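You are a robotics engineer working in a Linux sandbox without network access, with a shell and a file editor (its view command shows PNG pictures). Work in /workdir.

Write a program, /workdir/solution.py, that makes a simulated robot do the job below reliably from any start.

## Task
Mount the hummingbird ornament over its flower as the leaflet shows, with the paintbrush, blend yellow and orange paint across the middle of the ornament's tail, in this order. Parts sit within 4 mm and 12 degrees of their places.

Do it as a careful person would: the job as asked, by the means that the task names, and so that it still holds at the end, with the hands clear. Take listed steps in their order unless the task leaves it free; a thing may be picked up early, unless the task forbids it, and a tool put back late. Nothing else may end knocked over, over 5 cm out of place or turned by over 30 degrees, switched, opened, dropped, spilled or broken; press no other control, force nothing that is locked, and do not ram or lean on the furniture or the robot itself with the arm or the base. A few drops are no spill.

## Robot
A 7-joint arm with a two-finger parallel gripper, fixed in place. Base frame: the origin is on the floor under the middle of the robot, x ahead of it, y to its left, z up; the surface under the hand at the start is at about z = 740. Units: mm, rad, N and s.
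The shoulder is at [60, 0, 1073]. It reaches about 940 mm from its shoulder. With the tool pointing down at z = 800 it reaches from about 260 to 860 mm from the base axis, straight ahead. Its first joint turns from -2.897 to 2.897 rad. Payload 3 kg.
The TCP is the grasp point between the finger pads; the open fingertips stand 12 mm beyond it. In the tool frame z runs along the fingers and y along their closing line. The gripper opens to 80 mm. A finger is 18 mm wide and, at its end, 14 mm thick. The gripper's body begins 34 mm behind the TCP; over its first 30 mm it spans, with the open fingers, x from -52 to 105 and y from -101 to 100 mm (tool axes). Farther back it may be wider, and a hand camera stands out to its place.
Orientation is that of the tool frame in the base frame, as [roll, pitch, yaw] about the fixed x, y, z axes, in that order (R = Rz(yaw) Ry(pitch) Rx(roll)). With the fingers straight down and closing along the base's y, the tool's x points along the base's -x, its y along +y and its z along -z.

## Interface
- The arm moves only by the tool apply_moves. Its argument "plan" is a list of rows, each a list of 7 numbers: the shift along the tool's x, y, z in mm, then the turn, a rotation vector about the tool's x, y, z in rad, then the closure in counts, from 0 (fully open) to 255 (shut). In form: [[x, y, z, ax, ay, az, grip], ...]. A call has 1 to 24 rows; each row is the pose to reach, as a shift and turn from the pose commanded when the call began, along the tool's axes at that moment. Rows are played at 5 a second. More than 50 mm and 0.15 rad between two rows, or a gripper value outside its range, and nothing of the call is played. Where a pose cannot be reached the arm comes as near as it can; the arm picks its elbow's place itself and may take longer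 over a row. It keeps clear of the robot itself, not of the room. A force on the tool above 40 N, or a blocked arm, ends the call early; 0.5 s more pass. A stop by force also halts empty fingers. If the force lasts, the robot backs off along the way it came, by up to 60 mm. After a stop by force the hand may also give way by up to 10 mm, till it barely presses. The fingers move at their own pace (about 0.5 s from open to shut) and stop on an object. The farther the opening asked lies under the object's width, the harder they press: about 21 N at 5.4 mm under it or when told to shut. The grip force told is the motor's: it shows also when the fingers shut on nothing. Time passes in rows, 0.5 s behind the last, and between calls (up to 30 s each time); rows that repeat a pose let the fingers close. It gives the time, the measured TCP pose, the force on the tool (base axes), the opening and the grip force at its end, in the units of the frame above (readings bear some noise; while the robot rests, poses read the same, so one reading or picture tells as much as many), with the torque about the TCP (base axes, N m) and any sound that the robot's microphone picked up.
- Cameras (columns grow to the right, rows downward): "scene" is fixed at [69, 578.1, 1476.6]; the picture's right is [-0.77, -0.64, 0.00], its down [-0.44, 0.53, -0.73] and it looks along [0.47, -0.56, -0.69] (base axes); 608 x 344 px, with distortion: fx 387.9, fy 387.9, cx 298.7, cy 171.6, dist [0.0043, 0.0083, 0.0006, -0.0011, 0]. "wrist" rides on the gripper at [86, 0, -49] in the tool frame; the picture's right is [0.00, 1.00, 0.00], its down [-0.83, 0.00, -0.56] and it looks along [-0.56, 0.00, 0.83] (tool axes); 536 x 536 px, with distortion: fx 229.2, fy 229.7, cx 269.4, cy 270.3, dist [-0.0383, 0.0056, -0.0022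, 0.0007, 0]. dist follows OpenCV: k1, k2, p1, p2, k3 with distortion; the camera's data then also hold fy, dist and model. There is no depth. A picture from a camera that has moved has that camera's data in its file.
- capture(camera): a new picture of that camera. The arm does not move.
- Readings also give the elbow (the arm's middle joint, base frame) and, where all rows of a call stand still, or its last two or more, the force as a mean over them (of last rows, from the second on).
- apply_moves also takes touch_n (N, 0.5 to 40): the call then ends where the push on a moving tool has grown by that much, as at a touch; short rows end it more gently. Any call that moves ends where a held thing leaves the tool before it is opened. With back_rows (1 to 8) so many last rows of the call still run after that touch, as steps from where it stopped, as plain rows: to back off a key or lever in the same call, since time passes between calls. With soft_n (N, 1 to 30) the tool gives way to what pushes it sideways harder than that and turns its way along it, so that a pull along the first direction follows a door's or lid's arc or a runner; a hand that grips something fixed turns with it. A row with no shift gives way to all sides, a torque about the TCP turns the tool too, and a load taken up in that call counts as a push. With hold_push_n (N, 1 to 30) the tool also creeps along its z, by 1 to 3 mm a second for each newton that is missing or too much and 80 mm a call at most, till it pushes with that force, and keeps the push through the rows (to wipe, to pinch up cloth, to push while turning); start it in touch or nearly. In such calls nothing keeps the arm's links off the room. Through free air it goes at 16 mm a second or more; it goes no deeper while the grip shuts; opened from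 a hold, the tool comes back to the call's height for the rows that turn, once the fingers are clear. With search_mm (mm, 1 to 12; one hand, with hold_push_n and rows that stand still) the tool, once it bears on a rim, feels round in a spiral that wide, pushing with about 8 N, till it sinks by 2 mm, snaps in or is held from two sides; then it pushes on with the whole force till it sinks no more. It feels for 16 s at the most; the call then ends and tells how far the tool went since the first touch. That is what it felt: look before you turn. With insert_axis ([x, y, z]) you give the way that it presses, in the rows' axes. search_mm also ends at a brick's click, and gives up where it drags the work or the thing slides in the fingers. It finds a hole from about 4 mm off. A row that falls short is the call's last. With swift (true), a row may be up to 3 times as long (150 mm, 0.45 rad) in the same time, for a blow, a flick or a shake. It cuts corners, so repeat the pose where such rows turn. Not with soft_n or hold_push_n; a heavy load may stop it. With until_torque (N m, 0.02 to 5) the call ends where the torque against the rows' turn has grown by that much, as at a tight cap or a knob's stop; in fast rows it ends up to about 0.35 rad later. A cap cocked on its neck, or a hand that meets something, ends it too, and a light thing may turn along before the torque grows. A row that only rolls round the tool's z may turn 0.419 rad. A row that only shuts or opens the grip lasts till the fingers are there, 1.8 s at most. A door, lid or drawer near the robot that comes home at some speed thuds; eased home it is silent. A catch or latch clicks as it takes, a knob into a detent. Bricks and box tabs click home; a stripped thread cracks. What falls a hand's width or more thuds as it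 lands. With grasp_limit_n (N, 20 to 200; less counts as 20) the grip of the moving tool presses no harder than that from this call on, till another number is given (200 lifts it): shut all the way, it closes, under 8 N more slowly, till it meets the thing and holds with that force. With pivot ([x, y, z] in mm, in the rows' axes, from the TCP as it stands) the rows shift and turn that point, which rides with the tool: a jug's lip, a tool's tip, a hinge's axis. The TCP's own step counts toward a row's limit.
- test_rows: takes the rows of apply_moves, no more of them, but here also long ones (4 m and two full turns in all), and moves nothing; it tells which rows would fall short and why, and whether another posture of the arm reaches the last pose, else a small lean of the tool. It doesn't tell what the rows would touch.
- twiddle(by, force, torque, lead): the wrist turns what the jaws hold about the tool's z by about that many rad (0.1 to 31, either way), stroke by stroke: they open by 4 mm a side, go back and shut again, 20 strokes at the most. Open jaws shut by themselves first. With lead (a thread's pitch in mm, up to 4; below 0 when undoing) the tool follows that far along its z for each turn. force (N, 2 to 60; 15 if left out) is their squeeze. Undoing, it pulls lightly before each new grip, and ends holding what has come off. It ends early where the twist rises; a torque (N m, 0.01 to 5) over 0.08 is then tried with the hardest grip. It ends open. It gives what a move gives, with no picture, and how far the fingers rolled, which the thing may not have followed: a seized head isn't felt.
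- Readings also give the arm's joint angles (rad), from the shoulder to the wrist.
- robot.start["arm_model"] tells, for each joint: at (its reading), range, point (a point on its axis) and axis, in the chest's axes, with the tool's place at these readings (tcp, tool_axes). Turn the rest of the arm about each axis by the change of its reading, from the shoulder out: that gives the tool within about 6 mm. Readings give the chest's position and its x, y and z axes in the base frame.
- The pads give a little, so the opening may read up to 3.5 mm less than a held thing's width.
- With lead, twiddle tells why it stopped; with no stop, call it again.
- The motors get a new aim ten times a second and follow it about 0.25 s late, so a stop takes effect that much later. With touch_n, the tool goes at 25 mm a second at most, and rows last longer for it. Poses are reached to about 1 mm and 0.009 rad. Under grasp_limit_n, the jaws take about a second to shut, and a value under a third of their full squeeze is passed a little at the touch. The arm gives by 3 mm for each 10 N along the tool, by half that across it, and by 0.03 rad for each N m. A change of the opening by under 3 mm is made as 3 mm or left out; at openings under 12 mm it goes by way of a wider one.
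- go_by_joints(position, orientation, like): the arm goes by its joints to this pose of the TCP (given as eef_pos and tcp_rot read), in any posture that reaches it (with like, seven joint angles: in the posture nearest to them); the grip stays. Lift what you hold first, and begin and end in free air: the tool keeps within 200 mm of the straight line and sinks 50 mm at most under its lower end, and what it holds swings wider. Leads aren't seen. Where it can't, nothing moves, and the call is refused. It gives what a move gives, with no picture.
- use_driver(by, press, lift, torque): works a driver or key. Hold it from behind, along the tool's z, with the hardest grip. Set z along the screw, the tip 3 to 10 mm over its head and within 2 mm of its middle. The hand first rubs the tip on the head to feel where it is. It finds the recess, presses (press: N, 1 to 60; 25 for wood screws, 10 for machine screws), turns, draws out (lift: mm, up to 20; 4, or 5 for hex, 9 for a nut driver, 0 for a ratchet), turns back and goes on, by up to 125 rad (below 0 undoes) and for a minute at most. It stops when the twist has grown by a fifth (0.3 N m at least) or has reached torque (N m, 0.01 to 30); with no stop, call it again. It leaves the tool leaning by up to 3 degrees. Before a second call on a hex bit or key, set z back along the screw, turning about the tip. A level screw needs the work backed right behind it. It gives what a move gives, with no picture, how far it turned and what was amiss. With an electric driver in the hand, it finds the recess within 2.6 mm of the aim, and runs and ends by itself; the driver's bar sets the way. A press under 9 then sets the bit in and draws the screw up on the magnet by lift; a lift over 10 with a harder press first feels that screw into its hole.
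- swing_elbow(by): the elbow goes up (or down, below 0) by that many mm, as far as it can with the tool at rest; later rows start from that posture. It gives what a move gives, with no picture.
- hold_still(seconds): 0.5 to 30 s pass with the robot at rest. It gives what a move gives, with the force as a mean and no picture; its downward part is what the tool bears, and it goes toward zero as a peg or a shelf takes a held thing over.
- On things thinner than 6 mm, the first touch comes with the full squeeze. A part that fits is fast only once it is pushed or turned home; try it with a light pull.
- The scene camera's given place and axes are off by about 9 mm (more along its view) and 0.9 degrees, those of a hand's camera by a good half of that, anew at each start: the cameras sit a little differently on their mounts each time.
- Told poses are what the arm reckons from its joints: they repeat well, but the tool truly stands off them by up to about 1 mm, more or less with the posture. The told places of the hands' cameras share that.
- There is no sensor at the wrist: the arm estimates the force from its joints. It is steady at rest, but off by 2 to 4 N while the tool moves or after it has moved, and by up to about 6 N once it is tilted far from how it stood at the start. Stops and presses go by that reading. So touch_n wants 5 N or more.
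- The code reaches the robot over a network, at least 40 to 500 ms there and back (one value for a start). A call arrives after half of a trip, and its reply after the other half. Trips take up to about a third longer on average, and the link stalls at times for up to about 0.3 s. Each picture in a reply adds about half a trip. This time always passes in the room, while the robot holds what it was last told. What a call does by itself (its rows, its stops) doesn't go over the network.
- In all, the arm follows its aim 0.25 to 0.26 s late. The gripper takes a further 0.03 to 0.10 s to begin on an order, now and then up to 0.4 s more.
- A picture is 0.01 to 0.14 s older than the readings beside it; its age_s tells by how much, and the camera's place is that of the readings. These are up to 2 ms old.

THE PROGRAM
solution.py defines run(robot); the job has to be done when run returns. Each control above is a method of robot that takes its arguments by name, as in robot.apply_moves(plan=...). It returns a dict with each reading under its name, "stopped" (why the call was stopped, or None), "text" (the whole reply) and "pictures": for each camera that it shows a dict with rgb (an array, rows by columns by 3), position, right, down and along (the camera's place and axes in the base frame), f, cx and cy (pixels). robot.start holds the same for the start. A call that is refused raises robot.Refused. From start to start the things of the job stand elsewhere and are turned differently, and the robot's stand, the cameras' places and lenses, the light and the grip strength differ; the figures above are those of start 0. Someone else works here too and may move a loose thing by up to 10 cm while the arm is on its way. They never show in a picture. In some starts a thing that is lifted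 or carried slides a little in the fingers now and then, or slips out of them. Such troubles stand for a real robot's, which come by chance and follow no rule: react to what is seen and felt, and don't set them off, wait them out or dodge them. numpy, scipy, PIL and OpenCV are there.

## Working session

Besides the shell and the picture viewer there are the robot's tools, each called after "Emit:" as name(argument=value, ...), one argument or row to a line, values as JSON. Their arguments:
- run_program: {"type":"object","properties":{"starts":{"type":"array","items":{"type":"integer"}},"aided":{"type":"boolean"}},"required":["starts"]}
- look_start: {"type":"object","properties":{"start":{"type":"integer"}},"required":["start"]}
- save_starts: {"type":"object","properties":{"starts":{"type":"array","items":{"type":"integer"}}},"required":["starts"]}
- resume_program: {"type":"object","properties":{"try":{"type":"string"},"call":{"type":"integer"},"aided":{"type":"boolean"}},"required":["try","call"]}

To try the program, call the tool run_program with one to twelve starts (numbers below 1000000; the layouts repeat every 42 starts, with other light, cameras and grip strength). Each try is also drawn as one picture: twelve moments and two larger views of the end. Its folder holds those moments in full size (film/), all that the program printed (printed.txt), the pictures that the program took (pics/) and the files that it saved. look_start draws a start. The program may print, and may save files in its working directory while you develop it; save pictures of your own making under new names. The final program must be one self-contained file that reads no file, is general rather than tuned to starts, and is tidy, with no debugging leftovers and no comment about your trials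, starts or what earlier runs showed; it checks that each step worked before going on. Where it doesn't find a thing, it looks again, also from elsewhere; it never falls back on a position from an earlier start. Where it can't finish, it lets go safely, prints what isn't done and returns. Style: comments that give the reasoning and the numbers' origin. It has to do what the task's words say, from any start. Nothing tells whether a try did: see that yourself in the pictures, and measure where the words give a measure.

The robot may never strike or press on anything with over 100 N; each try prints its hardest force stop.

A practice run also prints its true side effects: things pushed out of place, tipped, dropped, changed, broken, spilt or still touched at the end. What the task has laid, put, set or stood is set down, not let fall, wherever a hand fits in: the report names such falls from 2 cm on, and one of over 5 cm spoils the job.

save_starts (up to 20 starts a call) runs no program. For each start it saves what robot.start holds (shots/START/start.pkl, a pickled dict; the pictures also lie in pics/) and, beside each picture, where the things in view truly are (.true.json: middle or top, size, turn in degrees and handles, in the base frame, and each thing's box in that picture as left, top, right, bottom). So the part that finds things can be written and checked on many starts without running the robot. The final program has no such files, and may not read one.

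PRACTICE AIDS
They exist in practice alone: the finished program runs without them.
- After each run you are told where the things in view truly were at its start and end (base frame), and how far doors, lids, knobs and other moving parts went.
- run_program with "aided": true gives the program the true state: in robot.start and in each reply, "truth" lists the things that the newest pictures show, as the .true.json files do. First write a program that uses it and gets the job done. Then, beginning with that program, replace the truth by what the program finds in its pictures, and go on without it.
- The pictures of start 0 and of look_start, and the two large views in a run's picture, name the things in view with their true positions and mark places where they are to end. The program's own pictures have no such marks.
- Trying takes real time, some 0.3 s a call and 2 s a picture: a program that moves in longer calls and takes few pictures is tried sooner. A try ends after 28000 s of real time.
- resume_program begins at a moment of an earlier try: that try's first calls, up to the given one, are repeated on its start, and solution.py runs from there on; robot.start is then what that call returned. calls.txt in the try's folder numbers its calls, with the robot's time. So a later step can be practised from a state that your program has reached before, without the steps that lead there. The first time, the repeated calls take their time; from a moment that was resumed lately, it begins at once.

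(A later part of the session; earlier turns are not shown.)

```bash
cd /workdir && cat src/40_shapes.py src/45_stances.py src/50_colour.py
```

```text
# ---------------------------------------------------------------------------------------------
# The things' shapes, measured from close pictures of the hand camera. Each has its origin in
# the middle of its foot, but for the brush, whose origin is its middle.
# ---------------------------------------------------------------------------------------------

def square(x, y, half_x, half_y, z):
    return np.array([(x + i * half_x, y + j * half_y, z)
                     for i, j in [(1, 1), (-1, 1), (-1, -1), (1, -1)]], float)


def box(half_x, half_y, low, high):
    return np.vstack([square(0, 0, half_x, half_y, low), square(0, 0, half_x, half_y, high)])


def grid(xs, ys, zs):
    return np.stack(np.meshgrid(xs, ys, zs, indexing="ij"), -1).reshape(-1, 3).astype(float)


def border(half_x, half_y, z):
    return np.vstack([grid(np.linspace(-half_x, half_x, 9), [-half_y, half_y], z),
                      grid([-half_x, half_x], np.linspace(-half_y, half_y, 8)[1:-1], z)])


def rings(*sections, sides=24):
    """A solid of revolution about z from (height, radius) pairs."""
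    angles = np.arange(sides) * 2 * math.pi / sides
    return np.vstack([np.c_[r * np.cos(angles), r * np.sin(angles), np.full(sides, z)]
                      for z, r in sections])


def balls(*spheres):
    """Points on spheres (x, y, z, radius), whose convex hull is a rounded solid."""
    k = np.arange(60) + 0.5
    z = 1 - 2 * k / len(k)
    ball = np.c_[np.sqrt(1 - z * z) * np.cos(2.39996 * k), np.sqrt(1 - z * z) * np.sin(2.39996 * k), z]
    return np.vstack([np.add(s[:3], s[3] * ball) for s in spheres])


def end_over_end(length):
    return shift(z=length) @ turn(math.pi * X)


def thinned(points, spacing):
    return points[np.unique(np.round(points / spacing), axis=0, return_index=True)[1]]


class Shape:
    """Convex pieces, marks (outlines on faces that look along +z) and colour patches.

    A patch is (colour class, points, weight); one of negative weight lies just outside the
    thing, where its colour has to end. The first patch has the thing's main colour. outlined
    limits the fitted outline to so many of the pieces. solids are the pieces as they are felt,
    where that differs from their looks."""

    def __init__(self, pieces, marks=(), patches=(), spacing=5.0, outlined=None, solids=None):
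        self.pieces = [piece[ConvexHull(piece).vertices] for piece in pieces]
        self.solids = solids or self.pieces
        self.marks, self.patches, self.outlined = marks, patches, outlined or len(pieces)
        self.colour = patches[0][0] if patches else None
        self.corners = np.vstack(self.pieces)
        self.boxes = np.array([(piece.min(0), piece.max(0)) for piece in self.pieces])
        self.middle = (self.corners.min(0) + self.corners.max(0)) / 2
        self.radius = np.linalg.norm(self.corners - self.middle, axis=1).max()
        self.planes, cloud = [], [self.corners]
        for piece in self.pieces:
            hull = ConvexHull(piece)
            self.planes.append(hull.equations)
            for triangle in piece[hull.simplices]:
                longest = np.linalg.norm(triangle - np.roll(triangle, 1, 0), axis=1).max()
                n = math.ceil(1.5 * longest / spacing)
                i, j = np.triu_indices(n + 1)
                cloud.append(np.c_[i, j - i, n - j] @ triangle / n)
        self.cloud = thinned(np.vstack(cloud), spacing)

    def hides(self, T, eye, points):
        """Which lines of sight from the eye to the points pass through the shape, or graze it."""
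        eye, sight = apply(inverse(T), eye), (points - eye) @ T[:3, :3]
        length = np.linalg.norm(sight, axis=1)
        hidden = np.zeros(len(points), bool)
        if (np.linalg.norm(np.cross(sight, self.middle - eye), axis=1) > (self.radius + 2) * length).all():
            return hidden
        for planes in self.planes:
            rate = sight @ planes[:, :3].T + 1e-9
            crossing = (1.0 - planes[:, :3] @ eye - planes[:, 3]) / rate
            entry = np.where(rate < 0, crossing, 0).max(1)
            # The last 3 mm do not count, so that a thing is not hidden by what it stands on.
            hidden |= entry < np.minimum(np.where(rate > 0, crossing, 1).min(1), 1 - 3 / length)
        return hidden


PLINTH_TOP, POST_LENGTH, STEM_LENGTH, LEAF_HEIGHT = 20.0, 90.0, 68.0, 13.0
POST_HOLE, STEM_HOLE = (-35.0, 5.0), (31.0, -8.0)
PLINTH = Shape(
    [box(79.7, 44.7, 0, PLINTH_TOP)],
    [square(*POST_HOLE, 7.45, 7.45, PLINTH_TOP), square(*STEM_HOLE, 4.4, 4.4, PLINTH_TOP),
     square(0, 0, 79.7, 44.7, PLINTH_TOP)],
    [("slate", np.vstack([border(76, 41, PLINTH_TOP), border(55, 25, PLINTH_TOP)]), 1.0),
     ("slate", border(88, 53, PLINTH_TOP / 2), -0.6),
     ("black", np.vstack([square(*POST_HOLE, 4.5, 4.5, PLINTH_TOP), (*STEM_HOLE, PLINTH_TOP)]), 0.2)],
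    spacing=8)

# The drying block holds post and stem upright at the start, in holes 14 mm deep.
BLOCK_TOP, POST_IN_BLOCK, STEM_IN_BLOCK = 18.0, shift(25, 0, 4), shift(75, 0, 4)
BLOCK = Shape(
    [box(100, 30, 0, BLOCK_TOP)], [square(0, 0, 100, 30, BLOCK_TOP)],
    [("pine", np.vstack([border(96, 26, BLOCK_TOP), border(60, 14, BLOCK_TOP)]), 1.0),
     ("pine", border(108, 38, 9), -0.6)], spacing=8)
POST = Shape(
    [box(6.85, 6.85, 0, POST_LENGTH)],
    [square(0, 0, 2.8, 2.8, POST_LENGTH), square(0, 0, 6.75, 6.75, POST_LENGTH)],
    [("oak", grid([-5, 5], [-5, 5], np.linspace(3, 88, 10)), 1.0),
     ("warm", grid([-5, 5], [-5, 5], [30, 60, POST_LENGTH]), 0.3)], spacing=4)
STEM = Shape(
    [box(3.85, 3.85, 0, STEM_LENGTH)], [square(0, 0, 3.8, 3.8, STEM_LENGTH)],
    [("green", grid([-2.5, 2.5], [-2.5, 2.5], np.linspace(2, 66, 10)), 1.0)], spacing=4)

BLADE = np.array([(x, side * y, z) for side in (1, -1) for z in (0, 3.3) for x, y in [
    (8, 3.9), (11, 8.7), (15, 11.9), (20, 13.8), (25, 14.3), (31, 12.8), (37, 9.9), (50, 0.2)]])
LEAF = Shape(
    [rings((0, 10), (11.6, 10), (LEAF_HEIGHT, 8.5)), BLADE], [square(0, 0, 4.4, 4.4, LEAF_HEIGHT)],
    [("green", np.vstack([rings((2, 8.5), (11, 8), sides=8), 0.85 * BLADE[8:24] + (4, 0, 0)]), 1.0)],
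    spacing=4, solids=[box(8, 8, 0, LEAF_HEIGHT), BLADE])

PETAL = np.array([(23.3, 0, 30.8), (0, 0, 15), (0, 0, 18), (10, 0, 15)] + [
    (x, side * y, z) for side in (1, -1) for x, y, z in [(22.1, 2.7, 30.8), (17.5, 7.2, 30.8), (9.2, 3.8, 15)]])
FLOWER = Shape(
    [rings((0, 10.9), (15, 10.9))] + [apply(turn(k * 45 * DEG * Z), PETAL) for k in range(8)],
    [balls((0, 0, 23.7, 4.9))],
    [("red", rings((2, 9), (12, 9), (24, 14), (30, 18), (30, 21.5), sides=8), 1.0),
     ("yellow", square(0, 0, 2, 2, 24), 0.1)], spacing=4)

# The bird flies along +x; its origin is the lower end of its peg.
RIGHT_WING = [(9.1, -6.7, 33.5, 1.2), (14.0, -14.6, 41.6, 1.3), (15.7, -19.5, 45.4, 1.3),
              (20.1, -43.9, 66.1, 0.6), (3.3, -37.4, 61.3, 1.0), (-3.6, -31.8, 56.1, 1.2),
              (-8.7, -15.7, 41.7, 1.0), (-5.0, -5.7, 33.2, 1.0)]
LEFT_WING = [(8.5, 8.2, 33.3, 1.8), (14.5, 17.1, 41.2, 1.2), (16.4, 22.1, 44.1, 1.0),
             (18.3, 47.1, 59.3, 1.0), (2.8, 41.8, 56.7, 0.6), (-4.1, 35.1, 52.2, 1.1),
             (-9.3, 17.4, 39.9, 0.8), (-6.3, 7.2, 33.8, 0.8)]
TAIL = [(-16.7, 6.5, 32.0, 1.5), (-13.3, -6.6, 31.8, 0.8), (-23.3, 10.0, 34.2, 1.2),
        (-25.7, -10.2, 35.5, 0.6), (-34.9, 2.4, 38.9, 0.8), (-31.0, -5.0, 36.8, 0.8)]
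WING_POINTS = np.vstack([0.8 * np.array(wing)[:, :3] + 0.2 * np.mean(wing, 0)[:3]
                         for wing in (RIGHT_WING, LEFT_WING)])
BIRD = Shape(
    [balls((1.1, 0.1, 26.9, 11.9), (14.7, -0.1, 29.6, 9.4), (-11.5, 0.8, 30.5, 6.7)),
     balls((19.8, 0.2, 31.3, 9.4), (12.3, -0.2, 28.8, 9.4), (36.5, -3.5, 30.0, 0.9)),
     balls((33.2, -0.7, 29.2, 0.9), (56.6, -13.0, 27.6, 0.7)),
     balls(*RIGHT_WING), balls(*LEFT_WING), balls(*TAIL),
     balls((-31.8, 1.8, 37.2, 2.5), (-37.5, 2.4, 39.2, 1.3)), box(2.4, 2.4, 0, 18)], [],
    [("thing", np.vstack([WING_POINTS, np.array(TAIL)[:, :3] * (1, 0.7, 1), grid(0, 0, [3, 7, 11, 19]),
                          grid([-8, 4, 14], [-5, 5], [25, 33]), [(17, -41, 63.5), (16, 44, 57.5)]]), 1.0),
     ("dark", np.array([(22, 0, 33), (26, 0, 31), (31, -1, 30), (6, -34, 58), (0, -28, 53), (12, -38, 61),
                        (5, 37, 53), (-1, 30, 48), (11, 41, 56)], float), 0.4),
     ("warm", np.array([(-22, -4, 34), (-22, 5, 34), (-28, 0, 36), (-33, 2, 38), (0, 0, 4), (0, 0, 9)], float), 0.3)],
    spacing=4)

PAINTS = {"yellow": (-36, -17), "orange": (-30, 27), "blue": (7, 39), "green": (30, 7)}
DISH = Shape(
    [rings((0, 60.5), (9, 62.5))], [],
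    [("dish", rings((3, 10), (7, 57), sides=16), 1.0), ("dish", rings((5, 70)), -0.6)]
    + [(name, square(*place, 3, 3, 3), 0.15) for name, place in PAINTS.items()], spacing=8)
# The fingers may reach into it: a rim, and a floor with paint on it.
DISH.cloud = np.vstack([rings((0, 60.5), (5, 58), (9, 60), (9, 62.5), sides=90),
                        rings(*[(4, r) for r in range(6, 58, 7)], sides=48)])
REST = Shape(
    [box(45, 20, 0, 20)], [],
    [("pine", np.vstack([border(40, 16, 6), grid([-41, 41], [-15, 15], 18)]), 1.0),
     ("pine", border(55, 30, 6), -0.6)], spacing=8)

# The brush lies along x with its bristles at +x. These are flat, so that their width in a
# picture depends on the brush's roll and is no guide to their distance.
BRUSH_TIP = np.array([89.5, 0.0, 0.0])
BRUSH = Shape(
    [rings((-89.2, 2.2), (-60, 3.4), (-30, 4.2), (10, 5.0), (40, 4.5), (52, 4.2), sides=16)[:, [2, 0, 1]],
     rings((52, 4.2), (BRUSH_TIP[0], 4.2), sides=8)[:, [2, 0, 1]]],
    [grid(x, np.linspace(-2.5, 2.5, 5), z) for x, z in [(40.2, 4.2), (75.9, 2.5), (BRUSH_TIP[0], 0)]],     # ferrule and tip
    [("blue", grid(np.linspace(-86, 39, 20), [-1.5, 1.5], 0), 1.0),
     ("warm", grid(np.linspace(46, 87, 8), [-1.5, 1.5], 0), 0.4)], spacing=4, outlined=1)

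# The leaflet is a card that leans back on a folded leg; its face looks along -y.
LEAFLET_FACE = grid([-203, -190, -170, -140, -50, 50, 140, 170, 190, 203], 0, [8, 30, 70, 130])
LEAFLET = Shape(
    [np.vstack([grid([-210, 210], [-96, -92], 0), grid([-210, 210], [42, 46], 265)]),
     np.vstack([grid([-210, 210], [-60, 97], 0), grid([-210, 210], 10, 170)])], [],
    [("paper", LEAFLET_FACE @ [X, Y, (0, 0.52, 1)] - 95 * Y, 1.0),
     ("table", grid(np.linspace(-210, 210, 9), [-103, -115], 0), 0.6),
     ("table", grid([-270, -245, -228, -217, 217, 228, 245, 270], [-95, -85], 0), 0.6)], spacing=14)


# ---------------------------------------------------------------------------------------------
# How a part comes to rest when it is let go on the table. A direction is the one of its own
# that points down; it rolls to whichever neighbouring direction has its centre of mass lower.
# ---------------------------------------------------------------------------------------------

ALL_TURNS = np.array([pose(rotation=R) for R in Rotation.random(3000, random_state=0).as_matrix()])
Stance = collections.namedtuple("Stance", "pose fall rest")     # rest: the pose that it rolls to


def standing_on(shape, down):
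    """The pose over the table's origin with this direction down and the lowest point on the top."""
    T = inverse(frame((0, 0, 0), -np.asarray(down), Y if abs(down[1]) < 0.9 else X))
    T[:3, 3] = -T[:3, :3] @ shape.middle * (1, 1, 0) + (TABLE + (np.vstack(shape.solids) @ down).max()) * Z
    return T


@functools.cache
def stances_of(shape):
    """Ways to put a thing down from which its centre of mass sinks by less than 15 mm. A leaf on
    its back only comes right by tipping over its point, which takes 35 mm."""
    if shape is BRUSH:
        return [Stance(shift(z=TABLE + 5 + fall) @ turn(roll * DEG * X), fall, shift(z=TABLE + 5))
                for fall in (0, 3, 7, 12) for roll in (0, -12, 12)]
    corners, volumes = np.vstack(shape.solids), [ConvexHull(piece).volume for piece in shape.solids]
    centre = np.average([piece.mean(0) for piece in shape.solids], 0, volumes)
    coarse = thinned(ALL_TURNS[:, 2, :3], 0.25)
    downs = np.vstack([coarse, ALL_TURNS[:, 2, :3], ConvexHull(corners).equations[:, :3]])
    heights = ((corners - centre) @ downs.T).max(0)
    # Steps of 25 degrees also roll it out of stances that a nudge would upset.
    lower = np.where(downs @ downs.T > math.cos(25 * DEG), heights, math.inf).argmin(1)
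    rests = lower
    for _ in range(12):
        rests = lower[rests]
    falls = heights - heights[rests]
    stances = [Stance(standing_on(shape, downs[k]), falls[k], standing_on(shape, downs[rests[k]]))
               for k in np.union1d(rests, range(len(coarse))) if falls[k] < (35 if shape is LEAF else 15)]
    if shape in (POST, STEM):       # on end they might topple, which is weighed like a fall
        stances += [Stance(standing_on(shape, down), 12.0, standing_on(shape, down)) for down in (-Z, Z)]
    return stances


@functools.cache
def rests_of(shape):
    """The poses that a thing may lie in, less those that its symmetry makes look alike."""
    rests = {}
    for stance in stances_of(shape):
        up = np.round(4 * stance.rest[2, :3])
        rests.setdefault(tuple(up) if shape is LEAF else up[2], stance.rest)
    return list(rests.values())


# ---------------------------------------------------------------------------------------------
# Colours. A colour is (log red/green, log blue/green) less the same for the blue table top in
# that picture, which takes out exposure and colour cast. The class limits were read off
# pictures of the things.
# ---------------------------------------------------------------------------------------------

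def chroma(view):
    """Per pixel: redness, blueness and log brightness, each relative to the table's."""
    if "chroma" not in view.maps:
        red, green, blue = np.moveaxis(np.log(np.maximum(view.image, 0) + 6), 2, 0)
        colour = np.dstack([red - green, blue - green, green])
        if view.mount.table_colour is None:
            # The first picture is aimed at the table, which is the bluest large thing in it.
            middle = colour[100:320, 130:400]
            blueness = middle[..., 1] - middle[..., 0]
            view.mount.table_colour = np.median(middle[blueness > np.percentile(blueness, 85) - 0.2], axis=0)
        reference = view.mount.table_colour
        table = (np.linalg.norm((colour - reference)[..., :2], axis=2) < 0.08) & (view.unhidden() > 0)
        if table.sum() > 5000:
            reference = np.median(colour[table], axis=0)
        view.maps["chroma"] = (colour - reference).astype(np.float32)
    return np.moveaxis(view.maps["chroma"], 2, 0)


def above(value, limit, softness=0.06):
    return np.clip((value - limit) / (2 * softness) + 0.5, 0, 1)


def near(a, b, centre, radius):
    return above(radius, np.hypot(a - centre[0], b - centre[1]), 0.3 * radius)


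COLOURS = {
    "table": lambda a, b, v: near(a, 0.7 * b, (-0.01, 0), 0.09),
    "slate": lambda a, b, v: near(a, b, (0.14, -0.06), 0.07),
    "dish": lambda a, b, v: near(a, b, (0.16, -0.17), 0.085),
    "paper": lambda a, b, v: near(a, b, (0.21, -0.16), 0.08) * above(v, -0.3, 0.3),
    "pine": lambda a, b, v: near(a, b, (0.36, -0.44), 0.13),
    # The post's sides mirror the table, the more so the less they are lit.
    "oak": lambda a, b, v: above(0.075, np.abs(a + 0.62 * b - 0.205), 0.03) * above(a, 0.33) * above(0.66, a),
    "green": lambda a, b, v: above(-b, 0.42, 0.15) * above(0.05, a),
    "red": lambda a, b, v: above(a, 0.65, 0.2) * above(b, -0.55, 0.1),
    "blue": lambda a, b, v: above(b, 0.18, 0.08) * above(0.05, a),
    "yellow": lambda a, b, v: above(-b, 0.9, 0.15) * above(a, 0.2) * above(0.62, a),
    "orange": lambda a, b, v: above(-b, 0.7, 0.1) * above(a, 0.66),
    "warm": lambda a, b, v: above(a, 0.27) * above(-b, 0.27),
    "dark": lambda a, b, v: above(-v, 0.7, 0.25) * above(a, 0.12),
    "shade": lambda a, b, v: above(-v, 0.6, 0.15),
    "black": lambda a, b, v: above(-v, 0.9, 0.3),
    "thing": lambda a, b, v: above(np.hypot(a, 0.8 * b), 0.15, 0.06),
}


def colour_map(view, name):
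    """How well each pixel fits a colour class, from 0 to 1."""
    if name not in view.maps:
        view.maps[name] = COLOURS[name](*chroma(view)).astype(np.float32)
    return view.maps[name]


class Evidence:
    """What some views show of the colour classes, less what known things account for."""

    def __init__(self, views, known=()):
        self.views, self.known, self.maps = views, known, {}

    def of(self, view, name):
        if (view, name) not in self.maps:
            taken = np.zeros(view.rgb.shape[:2], np.uint8)
            for shape, T in self.known:
                if shape is DISH and name in PAINTS:
                    taken |= view.silhouette([rings((3, 13)) + (*PAINTS[name], 0)], T)
                # Leaflet and bird show every colour.
                elif name in ("thing", shape.colour) or (name != "table" and shape in (LEAFLET, BIRD)):
                    taken |= view.silhouette(shape.pieces, T)
            taken = cv2.dilate(taken, np.ones((5, 5), np.uint8))
            self.maps[view, name] = colour_map(view, name) * (1 - np.float32(0.7) * taken)
        return self.maps[view, name]

    def at(self, name, points, views=None):
        """The mean fit to a colour class at these points; near views are sharper and count more."""
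        total, weight = 0.0, 1e-3
        for view in self.views if views is None else views:
            pixels = view.project(points)
            share = sample(view.unhidden(), pixels) * (
                400 / np.linalg.norm(points - view.camera[:3, 3], axis=-1)) ** 3
            total, weight = total + share * sample(self.of(view, name), pixels), weight + share
        return total / weight

    def best_views(self, point, radius, count=4):
        """The views that show most of the surroundings of a point, and show them largest."""
        around = point + rings((0, 0.4 * radius), (0, radius), sides=6)
        worth = [sample(view.unhidden(), view.project(around)).mean() ** 2
                 / np.linalg.norm(point - view.camera[:3, 3]) for view in self.views]
        return [self.views[k] for k in np.argsort(worth)[::-1][:count] if worth[k] > 0]

    def agreement(self, shape, poses, views=None):
        """For each pose, how well the shape's patches fit their colours; 1 at best."""
        poses = np.asarray(poses)
        total = sum(weight * self.at(name, points @ np.swapaxes(poses[..., :3, :3], -1, -2)
                                     + poses[..., None, :3, 3], views).mean(-1)
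                    for name, points, weight in shape.patches)
        return total / sum(max(patch[2], 0) for patch in shape.patches)


# ---------------------------------------------------------------------------------------------
# Searching for things. Blobs of a thing's colour give places, a set of turns gives poses at
# each place, random steps improve the best of those, and the edges settle the rest.
# ---------------------------------------------------------------------------------------------

RANDOM = np.random.default_rng(0)
FLAT = np.array([1, 1, 0, 0, 0, 1.0])       # the freedoms of a thing that slides on the table
FREE = np.ones(6)
YAWS = np.array([turn(k * 10 * DEG * Z) for k in range(36)])


def blobs(evidence, shape, centre, reach, height, allowed, count):
    """The places within reach of a centre where most of the shape's main colour is seen."""
    cell = 4.0 if shape.radius < 150 else 12.0
    axis = np.arange(-reach, reach + 1, cell)
    points = grid(centre[0] + axis, centre[1] + axis, height)
    inside = allowed(points) & (np.linalg.norm(points[:, :2] - centre[:2], axis=1) <= reach)
    seen = np.zeros(len(points), np.float32)
    seen[inside] = evidence.at(shape.colour, points[inside]) ** 2
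    seen = cv2.GaussianBlur(seen.reshape(len(axis), -1), (0, 0), 0.35 * shape.radius / cell).ravel() * inside
    places = []
    while len(places) < count and seen.max() > 0.02:
        places.append(points[seen.argmax()])
        seen[np.linalg.norm(points - places[-1], axis=1) < 0.6 * shape.radius] = 0
    return places


def improve(score, poses, middle, spread, axes=np.eye(3)):
    """Lets each pose climb to a better score by random steps of shrinking size.

    spread is the first step's size along and about the axes, which pass through middle."""
    poses = np.array(poses)
    best, rows = score(poses), np.arange(len(poses))
    for scale in np.geomspace(1, 0.08, 10):
        steps = RANDOM.normal(size=(len(poses), 40, 6)) * spread * scale
        turns = Rotation.from_rotvec(steps[..., 3:].reshape(-1, 3) @ axes.T).as_matrix()
        tried = np.repeat(poses[:, None], 40, 1)
        centres = tried[..., :3, :3] @ middle + tried[..., :3, 3] + steps[..., :3] @ axes.T
        tried[..., :3, :3] = turns.reshape(len(poses), 40, 3, 3) @ tried[..., :3, :3]
        tried[..., :3, 3] = centres - tried[..., :3, :3] @ middle
        scores = score(tried)
        winner = scores.argmax(1)
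        better = scores[rows, winner] > best
        poses[better], best[better] = tried[rows, winner][better], scores[rows, winner][better]
    return poses, best


def settle(evidence, shape, T, freedom, views=None, reaches=(5, 4, 3, 2, 2)):
    """Fits a pose to the edges. Returns it with its quality: the mean of the colours' agreement
    and the edges' support."""
    views = evidence.best_views(apply(T, shape.middle), shape.radius) if views is None else views
    T, support = fit(views, shape, T, freedom * (4, 4, 4, 0.1, 0.1, 0.1), pose(apply(T, shape.middle)),
                     evidence.known, reaches)
    return T, (support + float(evidence.agreement(shape, T, views))) / 2


def search(evidence, shape, places, stance=None, freedom=FREE):
    """The best pose at one of the places and its quality. stance is a pose whose tilt and height
    the search begins with; without one the thing may lie any way."""
    middle, found = shape.patches[0][1].mean(0), []
    kept, placed = (20, FREE) if stance is None else (4, FLAT)
    for place in places:
        views = evidence.best_views(place, shape.radius)
        if not views:
            continue
        poses = ALL_TURNS.copy() if stance is None else YAWS @ stance
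        poses[:, :3, 3] += (place - poses[:, :3, :3] @ middle - poses[:, :3, 3]) * placed[:3]

        def score(poses):
            return evidence.agreement(shape, poses, views)

        starts = []
        for k in np.argsort(-score(poses)):
            if all(np.trace(poses[k, :3, :3].T @ T[:3, :3]) < 1 + 2 * math.cos(0.5) for T in starts):
                starts.append(poses[k])
                if len(starts) == kept:
                    break
        spread = freedom * np.repeat([0.15 * shape.radius, 0.15], 3)
        found += [(value, T, views) for T, value in zip(*improve(score, starts, middle, spread))]
    found.sort(key=lambda option: -option[0])
    # Rods are put top end up, or those upside down would win for having no marks to miss.
    flip = end_over_end(2 * shape.middle[2]) if shape in (POST, STEM) else np.eye(4)
    settled = [settle(evidence, shape, T if T[2, 2] > 0 else T @ flip, freedom, views)
               for value, T, views in found[:kept + 2]
               if value > 0.8 * found[0][0]]
    return max(settled, key=lambda option: option[1], default=(None, 0.0))


def survey_targets(evidence, offset):
    """Places for overview pictures, (point, azimuth, tilt), over table that the views show.

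    There has to be table to either side of the hand too, as a wall may stand at its edge."""
    patch = grid(range(-150, 51, 20), range(-30, 31, 20), 0)
    targets = []
    for radius, tilt, azimuths in [(450, 10 * DEG, range(-90, 91, 30)), (760, 25 * DEG, range(-100, 101, 20))]:
        for azimuth in np.array(azimuths) * DEG + offset:
            place = shift(SHOULDER[0], 0, TABLE) @ turn(azimuth * Z) @ shift(radius)
            if all(evidence.at("table", apply(place, patch + side * Y)).mean() > 0.25 for side in (-130, 130)):
                targets.append((place[:3, 3], azimuth, tilt))
    return targets


def table_outline(evidence):
    """The corners of the table top: the convex hull of the largest stretch of its colour."""
    axis = np.arange(-1300, 1301, 10.0)
    points = grid(axis, axis, TABLE)
    mask = (evidence.at("table", points) > 0.7).reshape(len(axis), -1).astype(np.uint8)
    mask = cv2.morphologyEx(mask, cv2.MORPH_OPEN, np.ones((3, 3), np.uint8))
    _, labels, stats, _ = cv2.connectedComponentsWithStats(mask)
    top = points[labels.ravel() == 1 + stats[1:, cv2.CC_STAT_AREA].argmax(), :2]
    return ConvexHull(top)
```

```bash
cd /workdir && cat src/55_held.py src/60_arm.py src/70_scene.py
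```

```text
# ---------------------------------------------------------------------------------------------
# What the fingers hold. The pads fix all but three freedoms: a part may slide along them (the
# tool's x and z) and pivot between them (about its y).
# ---------------------------------------------------------------------------------------------

STILL = np.array([0.7, 0.3, 0.7, 0.012, 0.02, 0.012])
SLID = np.array([2.5, 0.3, 2.5, 0.012, 0.15, 0.012])
WOBBLED = np.array([2.5, 1.0, 2.5, 0.07, 0.15, 0.07])
SLIDE_COST = 4.5      # a slide has to explain this many more points of the silhouette


class HeldPart:
    """Finds the held part's pose in one picture. grip is its last known pose in the tool frame;
    behind lists the things (shape, pose) whose colours must not be taken for its own."""

    least_quality = 0.45

    def __init__(self, view, shape, grip, behind):
        self.view, self.shape, self.before = view, shape, view.tool @ grip
        local = apply(grip, shape.cloud) * (1, 0, 1)
        pinched = local[(np.abs(local - 2 * Z) < 10).all(1)]
        self.pads = view.tool @ pose(pinched.mean(0) if len(pinched) else 2 * Z)
        # Wings and petals are no flat plates, so these also settle out of the pads' plane.
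        self.slid = WOBBLED if shape in (BIRD, FLOWER) else SLID
        self.hue = np.max([colour_map(view, name) for name, _, weight in shape.patches if weight > 0.25], 0)
        self.only_own = self.hue * view.unhidden()
        # Faces in the hand's shadow may be too dark to show their colour.
        self.own = np.maximum(self.hue, colour_map(view, "shade"))
        for other, T in behind:
            if other is not PLINTH and apply(inverse(view.camera @ shift(z=20)) @ T, other.corners)[:, 2].min() > 0:
                self.only_own[cv2.dilate(view.silhouette(other.pieces, T), np.ones((5, 5), np.uint8)) > 0] = 0

    def misses(self, T, shifts):
        """For copies of a pose moved by the shifts: how much of the silhouette is not borne out.

        It wants a step in the picture, with the part's colour on its inside only. The three
        freedoms move it up and down the picture, so its level stretches count most."""
        view = self.view
        points, normals, _ = contour(view, self.shape.pieces, T)
        marks, mark_normals = marks_in_view(view, self.shape, T)
        outer = np.arange(len(points) + len(marks)) < len(points)
        points, normals = np.vstack([points, marks]), np.vstack([normals, mark_normals])
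        pixels = view.project(apply(T, points) + np.reshape(shifts, (-1, 1, 3)))
        step = sample(view.image, pixels + 1.5 * normals) - sample(view.image, pixels - 1.5 * normals)
        miss = np.where(outer, 0.6, 0.3) * np.maximum(0, 1 - np.linalg.norm(step, axis=-1) / 20) - 0.15
        if self.shape is not BIRD:
            miss += outer * (1 - sample(self.own, pixels - 2.5 * normals)
                             + 0.6 * sample(self.only_own, pixels + 2.5 * normals))
        return (miss * sample(view.unhidden(), pixels)) @ (0.1 + normals[:, 1] ** 2)

    def slides(self, T):
        """The shifts to be tried, in the pads' frame."""
        focus = self.shape.marks[1].mean(0) if self.shape is BRUSH else self.shape.middle
        sight = unit((self.view.camera[:3, 3] - apply(T, focus)) @ self.pads[:3, :3] * (1, 0, 1))
        # Across the line of sight a mm is 2 px; along it the picture changes little.
        return grid(np.arange(-10, 10.1, 0.8), np.arange(-6, 6.1, 3), 0)[:, :2] @ [np.cross(Y, sight), sight]

    def guesses(self, T, count=4):
        """The likeliest slides and pivots, from a grid over all three."""
        local, shifts = inverse(self.pads) @ T, self.slides(T)
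        lever = np.linalg.norm(apply(local, self.shape.corners)[:, [0, 2]], axis=1).max()
        angles = np.linspace(-0.5, 0.5, 2 * int(lever / 3) + 1)
        changes = np.vstack([np.c_[shifts, np.tile(angle * Y, (len(shifts), 1))] for angle in angles])
        costs = ((changes / self.slid) ** 2).sum(1) + np.concatenate(
            [self.misses(self.pads @ turn(angle * Y) @ local, shifts @ self.pads[:3, :3].T) for angle in angles])
        best = []
        for _ in range(count):
            best.append(changes[costs.argmin()])
            costs[(np.abs(changes - best[-1]) < (3, 1, 3, 1, 0.06, 1)).all(1)] = math.inf
        return best

    def fit(self):
        """The part's pose in the tool frame, and the fit's quality."""
        view, shape, T = self.view, self.shape, self.before
        still = STILL * (3 if shape is BIRD else 1)
        options = []
        for start in [None, np.zeros(6)] + self.guesses(T):
            spread = still if start is None else self.slid
            found, support = fit([view], shape, T, spread, self.pads, (), (4, 3, 2, 2), start)
            change = inverse(self.pads) @ found @ inverse(T) @ self.pads
            oddness = np.sum((np.r_[change[:3, 3], rotvec(change)] / spread) ** 2) + (0 if start is None else SLIDE_COST)
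            options.append((self.misses(found, (0, 0, 0))[0] + oddness, found, support))
        _, found, support = min(options, key=lambda option: option[0])
        points = apply(found, shape.patches[0][1])
        points = points[in_sight(view, points)]
        share = sample(self.own, view.project(points)).mean() if len(points) > 2 else support
        return inverse(view.tool) @ found, (support + share) / 2


class HeldRod(HeldPart):
    """Post and stem may slide far along their length, and only their ends tell by how much."""

    least_quality = 0.7

    def __init__(self, view, shape, grip, behind):
        super().__init__(view, shape, grip, behind)
        self.pads = frame(self.pads[:3, 3], self.before[:3, 2], view.tool[:3, 1])
        self.slid = SLID * (0.8, 1, 3, 1, 1, 1)

    def slides(self, T):
        return grid(np.arange(-4, 4.1, 2), 0, np.arange(-27, 27.1, 0.6))

    def misses(self, T, shifts):
        """The side that faces the camera has to show the rod's colour from end to end, without a step.
        An end's own face may not, since at a grazing angle it mirrors the room. That colour beyond
        an end only counts if it is not also beside it, as with wooden furniture."""
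        view, (half, _, length) = self.view, self.shape.corners.max(0)
        T = frame(T[:3, 3], T[:3, 2], view.tool[:3, 1])
        eye = apply(inverse(T), view.camera[:3, 3])
        front, across = math.copysign(half, eye[0]), np.linspace(-0.5, 0.5, 3) * half

        def seen(image, points):
            pixels = view.project(apply(T, points) + np.reshape(shifts, (-1, 1, 3)))
            return sample(image, pixels), sample(view.unhidden(), pixels)

        def share(image, x, heights):
            return np.multiply(*seen(image, grid(x, across, heights))).mean(-1)

        def step(points, way):
            (a, shown), (b, _) = seen(view.image, points + way), seen(view.image, points - way)
            return np.mean(np.log1p(np.linalg.norm(a - b, axis=-1) / 5) * shown, axis=-1)

        miss = 15 * share(1 - self.hue, front, np.linspace(5, length - 5, 16))
        miss -= 3 * sum(step(grid(front, y, np.linspace(5, length - 5, 12)), 0.6 * Y) for y in (-half, half))
        for end, out in [(0, -1), (length, 1)]:
            facing = out * unit(eye - end * Z)[2]
            outer = -front if facing > 0 else front     # the edge on the silhouette
            within, beyond = end - out * np.linspace(0.8, 4, 4), end + out * np.linspace(0.8, 4, 4)
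            beside = seen(self.hue, grid(outer, (-half - 2, half + 2), beyond))[0].mean(-1)
            miss += 12 * share(1 - self.hue, front, within)
            miss += 12 * share(self.only_own, outer, beyond) * (1 - 0.8 * beside)
            miss += 12 * above(facing, 0.4, 0.05) * share(1 - self.own, np.linspace(-0.7, 0.7, 4) * half, end)
            miss -= sum(2 * step(grid(x, across, end), 0.6 * Z) for x in (front, outer))
            colours, shown = seen(view.image, grid(front, 0, end - out * np.arange(2.5, 17, 1.2)))
            steps = np.linalg.norm(np.diff(colours, axis=1), axis=-1) * shown[:, 1:] * shown[:, :-1]
            miss += 3.5 * np.log1p(steps.max(1) / 5)
        return miss


class HeldBrush(HeldPart):
    def misses(self, T, shifts):
        """The brush runs straight up the picture, so only what changes along it tells its pose:
        its colours, and the steps at both ends of ferrule and bristles."""
        view = self.view

        def seen(image, points):
            return sample(image, view.project(apply(T, points) + np.reshape(shifts, (-1, 1, 3))))

        def share(colour, low, high, z):
            return seen(colour_map(view, colour), grid(np.linspace(low, high, 8), 0, z)).mean(-1)

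        miss = (12 * (2 - share("blue", 33, 39.5, 4.2) - share("warm", 41, 47, 4.2))
                + 6 * (share("warm", 90, 96, 0) - share("warm", 83, 89, 0))
                + 6 * (share("blue", -104, -92, 0) - share("blue", -86, -74, 0)))
        for mark in self.shape.marks:
            step = (seen(view.image, mark + 0.6 * X) - seen(view.image, mark - 0.6 * X)).mean(1)
            miss -= 3 * np.log1p(np.linalg.norm(step, axis=-1) / 5)
        return miss


# ---------------------------------------------------------------------------------------------
# The arm
# ---------------------------------------------------------------------------------------------

class Arm:
    """Moves are given as poses in the base frame and sent as rows from the measured pose."""

    def __init__(self, robot):
        self.robot = robot
        self.reading = robot.start
        self.closure = 0
        self.mount_samples = []
        self.mount = Mount(inverse(self.pose) @ told_camera(robot.start["pictures"]["wrist"]))

    @property
    def pose(self):
        return pose(self.reading["eef_pos"], Rotation.from_euler("xyz", self.reading["tcp_rot"]).as_matrix())

    @property
    def gap(self):
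        return float(self.reading["finger_gap"])

    @property
    def force(self):
        return np.array(self.reading["contact_force"], float)

    def play(self, poses, origin=None, **options):
        """Plays the poses, one a row. False if a touch, a force or the arm's reach ended it.

        origin is the present pose where a picture has told it better than the readings do."""
        for first in range(0, len(poses), 24):
            here = inverse(self.pose if origin is None else origin if first == 0 else poses[first - 1])
            rows = [[*map(float, (here @ T)[:3, 3]), *map(float, rotvec(here @ T)), self.closure]
                    for T in poses[first:first + 24]]
            self.reading = self.robot.apply_moves(plan=rows, **options)
            if self.reading["stopped"] or "out of reach" in self.reading["text"]:
                return False
        return True

    def slide(self, goal, step=20.0, origin=None, **options):
        return self.play(line(self.pose if origin is None else origin, goal, step), origin, **options)

    def set_gap(self, gap, **options):
        self.closure = int(round(255 * (1 - min(max(gap, 0), 80) / 80)))
        self.play([self.pose], **options)

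    def wait(self):
        self.reading = self.robot.hold_still(seconds=1.0)

    def go(self, goal, room):
        route = find_route(self.pose, goal, room)
        if route is None:
            raise Setback("no free way for the arm")
        if not self.play(route):
            raise Setback("the arm was stopped on its way")
        self.keep_elbow_up(room)

    def keep_elbow_up(self, room):
        """The arm's own choice of elbow drifts; bring it back to the posture planned with."""
        found = posture(self.pose)
        if found is not None and np.linalg.norm(found[1] - self.reading["elbow"]) > 70 and room(self.pose) > 15:
            try:
                self.reading = self.robot.go_by_joints(
                    position=self.reading["eef_pos"], orientation=self.reading["tcp_rot"],
                    like=found[0].tolist())
            except self.robot.Refused:
                pass

    def look(self):
        picture = self.robot.capture(camera="wrist")["pictures"]["wrist"]
        if not self.mount.calibrated:
            # eef_pos is noisy by some tenths of a mm, so the told mount is averaged.
            self.mount_samples.append(inverse(self.pose) @ told_camera(picture))
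            samples = np.array(self.mount_samples)
            self.mount.told = pose(samples[:, :3, 3].mean(0),
                                   Rotation.from_matrix(samples[:, :3, :3]).mean().as_matrix())
        return View(picture, self.mount, self.gap)

    def aimed_at(self, target, distance, azimuth, tilt):
        """The tool pose whose camera sees the target along a line tilted towards the azimuth."""
        T = turn(azimuth * Z) @ turn((math.acos(self.mount.told[2, 2]) - tilt) * Y) @ DOWN
        T[:3, 3] = np.asarray(target) - apply(T @ self.mount.told, (0, 0, distance))
        return T


# ---------------------------------------------------------------------------------------------
# Where things are
# ---------------------------------------------------------------------------------------------

# In the order in which they are looked for: what is found no longer misleads the later ones.
SHAPES = {"leaflet": LEAFLET, "plinth": PLINTH, "block": BLOCK, "post": POST, "stem": STEM,
          "dish": DISH, "rest": REST, "brush": BRUSH, "flower": FLOWER, "lower leaf": LEAF,
          "upper leaf": LEAF, "bird": BIRD}
ALWAYS_FLAT = ("leaflet", "plinth", "block", "dish", "rest")
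GOOD = 0.62         # quality: true poses reach 0.7 to 1, false ones stay under 0.55


def upright(T):
    return T[2, 2] > math.cos(6 * DEG)


class Scene:
    def __init__(self, fixed_camera):
        self.poses = {}
        self.mounted = []       # the parts that ride on the plinth
        self.table = None
        self.fixtures = balls((*fixed_camera, 70))

    def known(self, *but):
        return [(SHAPES[name], T) for name, T in self.poses.items() if name not in but]

    def cloud(self, *but):
        return np.vstack([self.fixtures] + [apply(T, shape.cloud) for shape, T in self.known(*but)])

    def middle(self, name):
        return apply(self.poses[name], SHAPES[name].middle)

    def note(self, name, T):
        if name == "brush":
            # It is round, so the roll about its length is chosen with its y level.
            T = rolled(T, np.cross(Z, T[:3, 0]))
            T[2, 3] = max(T[2, 3], TABLE + 4.4)     # a fit may put it lower than it can lie
        if name == "plinth" and self.mounted:
            # With its holes filled it looks the same both ways round; nobody turns it that far.
            if T[:3, 0] @ self.poses[name][:3, 0] < 0:
                T = T @ turn(math.pi * Z)
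            for part in self.mounted:
                self.poses[part] = T @ inverse(self.poses[name]) @ self.poses[part]
        self.poses[name] = T

    def on_table(self, points, margin=10):
        return (points[:, :2] @ self.table.equations[:, :2].T + self.table.equations[:, 2]).max(1) < -margin

    def ground(self, place):
        """The height of what a thing at this place would lie on."""
        tops = [T[2, 3] + SHAPES[name].corners[:, 2].max() for name, T in self.poses.items()
                if name in ("plinth", "block")
                and (np.abs(apply(inverse(T), place))[:2] < SHAPES[name].corners.max(0)[:2]).all()]
        return max(tops, default=TABLE)

    def seek(self, name, views, centre=SHOULDER, reach=1150):
        """Searches the views for a thing within reach of a centre; returns pose and quality."""
        shape, evidence = SHAPES[name], Evidence(views, self.known(name))
        height = TABLE + (60 if name == "leaflet" else min(shape.middle[2], 15) + 3)
        places = blobs(evidence, shape, centre, reach, height, self.on_table, 6 if name == "leaflet" else 4)
        # Height and tilt only show in several views of a calibrated camera.
        solid = len(views) > 1 and views[0].mount.calibrated
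        if name == "brush":
            # It lies on the table, or up to 9 mm higher and 7 degrees askew on dish or rest.
            found = search(evidence, shape, places, shift(z=TABLE + 9), FLAT + 0.3 * solid * (FREE - FLAT))
            if solid and found[1] < 0.75:       # once it has fallen, it may lean on anything
                return max(found, search(evidence, shape, places, shift(z=TABLE + 20)), key=lambda option: option[1])
            return found
        found = [search(evidence, shape, places, self.poses.get(name, shift(z=TABLE)), FLAT)]
        places = [place + (self.ground(place) - TABLE) * Z for place in places[:2]]
        if solid and name not in ALWAYS_FLAT:
            found += [search(evidence, shape, [place], shift(z=place[2] - height) @ rest, FLAT)
                      for place in places for rest in rests_of(shape)]
        T, quality = max(found, key=lambda option: option[1])
        # The bird rests on whichever tips meet the table, and a fallen part may lean on something.
        if (name == "bird" and len(views) > 1) or (solid and name not in ALWAYS_FLAT and quality < 0.82):
            other, other_quality = search(evidence, shape, places)
            if other_quality > quality + 0.04:
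                T, quality = other, other_quality
        # It may even have been caught by the parts on the plinth.
        if solid and name not in ALWAYS_FLAT and quality < 0.75 and self.mounted:
            places = [place for z in (45, 75, 105)
                      for place in blobs(evidence, shape, self.middle("plinth"), 100, TABLE + z, self.on_table, 1)]
            other, other_quality = search(evidence, shape, places)
            if other_quality > quality + 0.04:
                T, quality = other, other_quality
        return T, quality

    def chart(self, views):
        """Finds all things in the overview pictures, well enough to keep clear of them."""
        self.table = table_outline(Evidence(views))
        self.poses = {}
        for name in SHAPES:
            if name in self.poses:
                continue
            T, quality = self.seek(name, views)
            # Until the camera is calibrated, the edges of several views do not quite meet.
            if quality > GOOD - 0.15:
                self.note(name, T)
                if name == "block":
                    self.stock_block(Evidence(views))

    def stock_block(self, evidence):
        """The block is the same both ways round, but for the post and the stem in it."""
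        slots = {"post": POST_IN_BLOCK, "stem": STEM_IN_BLOCK}
        ways = [self.poses["block"] @ turn(angle * Z) for angle in (0, math.pi)]
        T = max(ways, key=lambda T: sum(evidence.agreement(SHAPES[n], T @ slots[n]) for n in slots))
        self.poses["block"] = T
        for name, slot in slots.items():
            if evidence.agreement(SHAPES[name], T @ slot) > 0.15:
                self.poses[name] = T @ slot

    def add_wall(self):
        """Takes the table's edge behind the leaflet for a wall."""
        back = self.poses["leaflet"][:3, 1]
        corners = cv2.boxPoints(cv2.minAreaRect(self.table.points[self.table.vertices].astype(np.float32)))
        k = np.argmax((corners + np.roll(corners, -1, 0)) @ back[:2])
        edge = np.linspace(corners[k], corners[(k + 1) % 4], 70)
        wall = [np.c_[edge, np.full(len(edge), z)] for z in np.arange(TABLE, 1300, 25)]
        self.fixtures = np.vstack([self.fixtures] + wall)

    def watch(self, view, hiding=()):
        """Follows things that someone has moved: those that this view shows to be gone."""
        evidence = Evidence([view])
        for name, T in list(self.poses.items()):
            shape = SHAPES[name]
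            points = apply(T, shape.patches[0][1])
            if name in self.mounted + ["leaflet"] or np.linalg.norm(points[0] - view.camera[:3, 3]) > 450:
                continue
            visible = in_sight(view, points, self.known(name) + list(hiding))
            if visible.mean() > 0.6 and evidence.at(shape.colour, points[visible]).mean() < 0.5:
                found, quality = self.seek(name, [view], self.middle(name), 130)
                # One view tells no height, so a small shift is better left to a closer look.
                if quality > GOOD + 0.1 and np.linalg.norm(apply(found, shape.middle) - self.middle(name)) > 18:
                    self.note(name, found)
```

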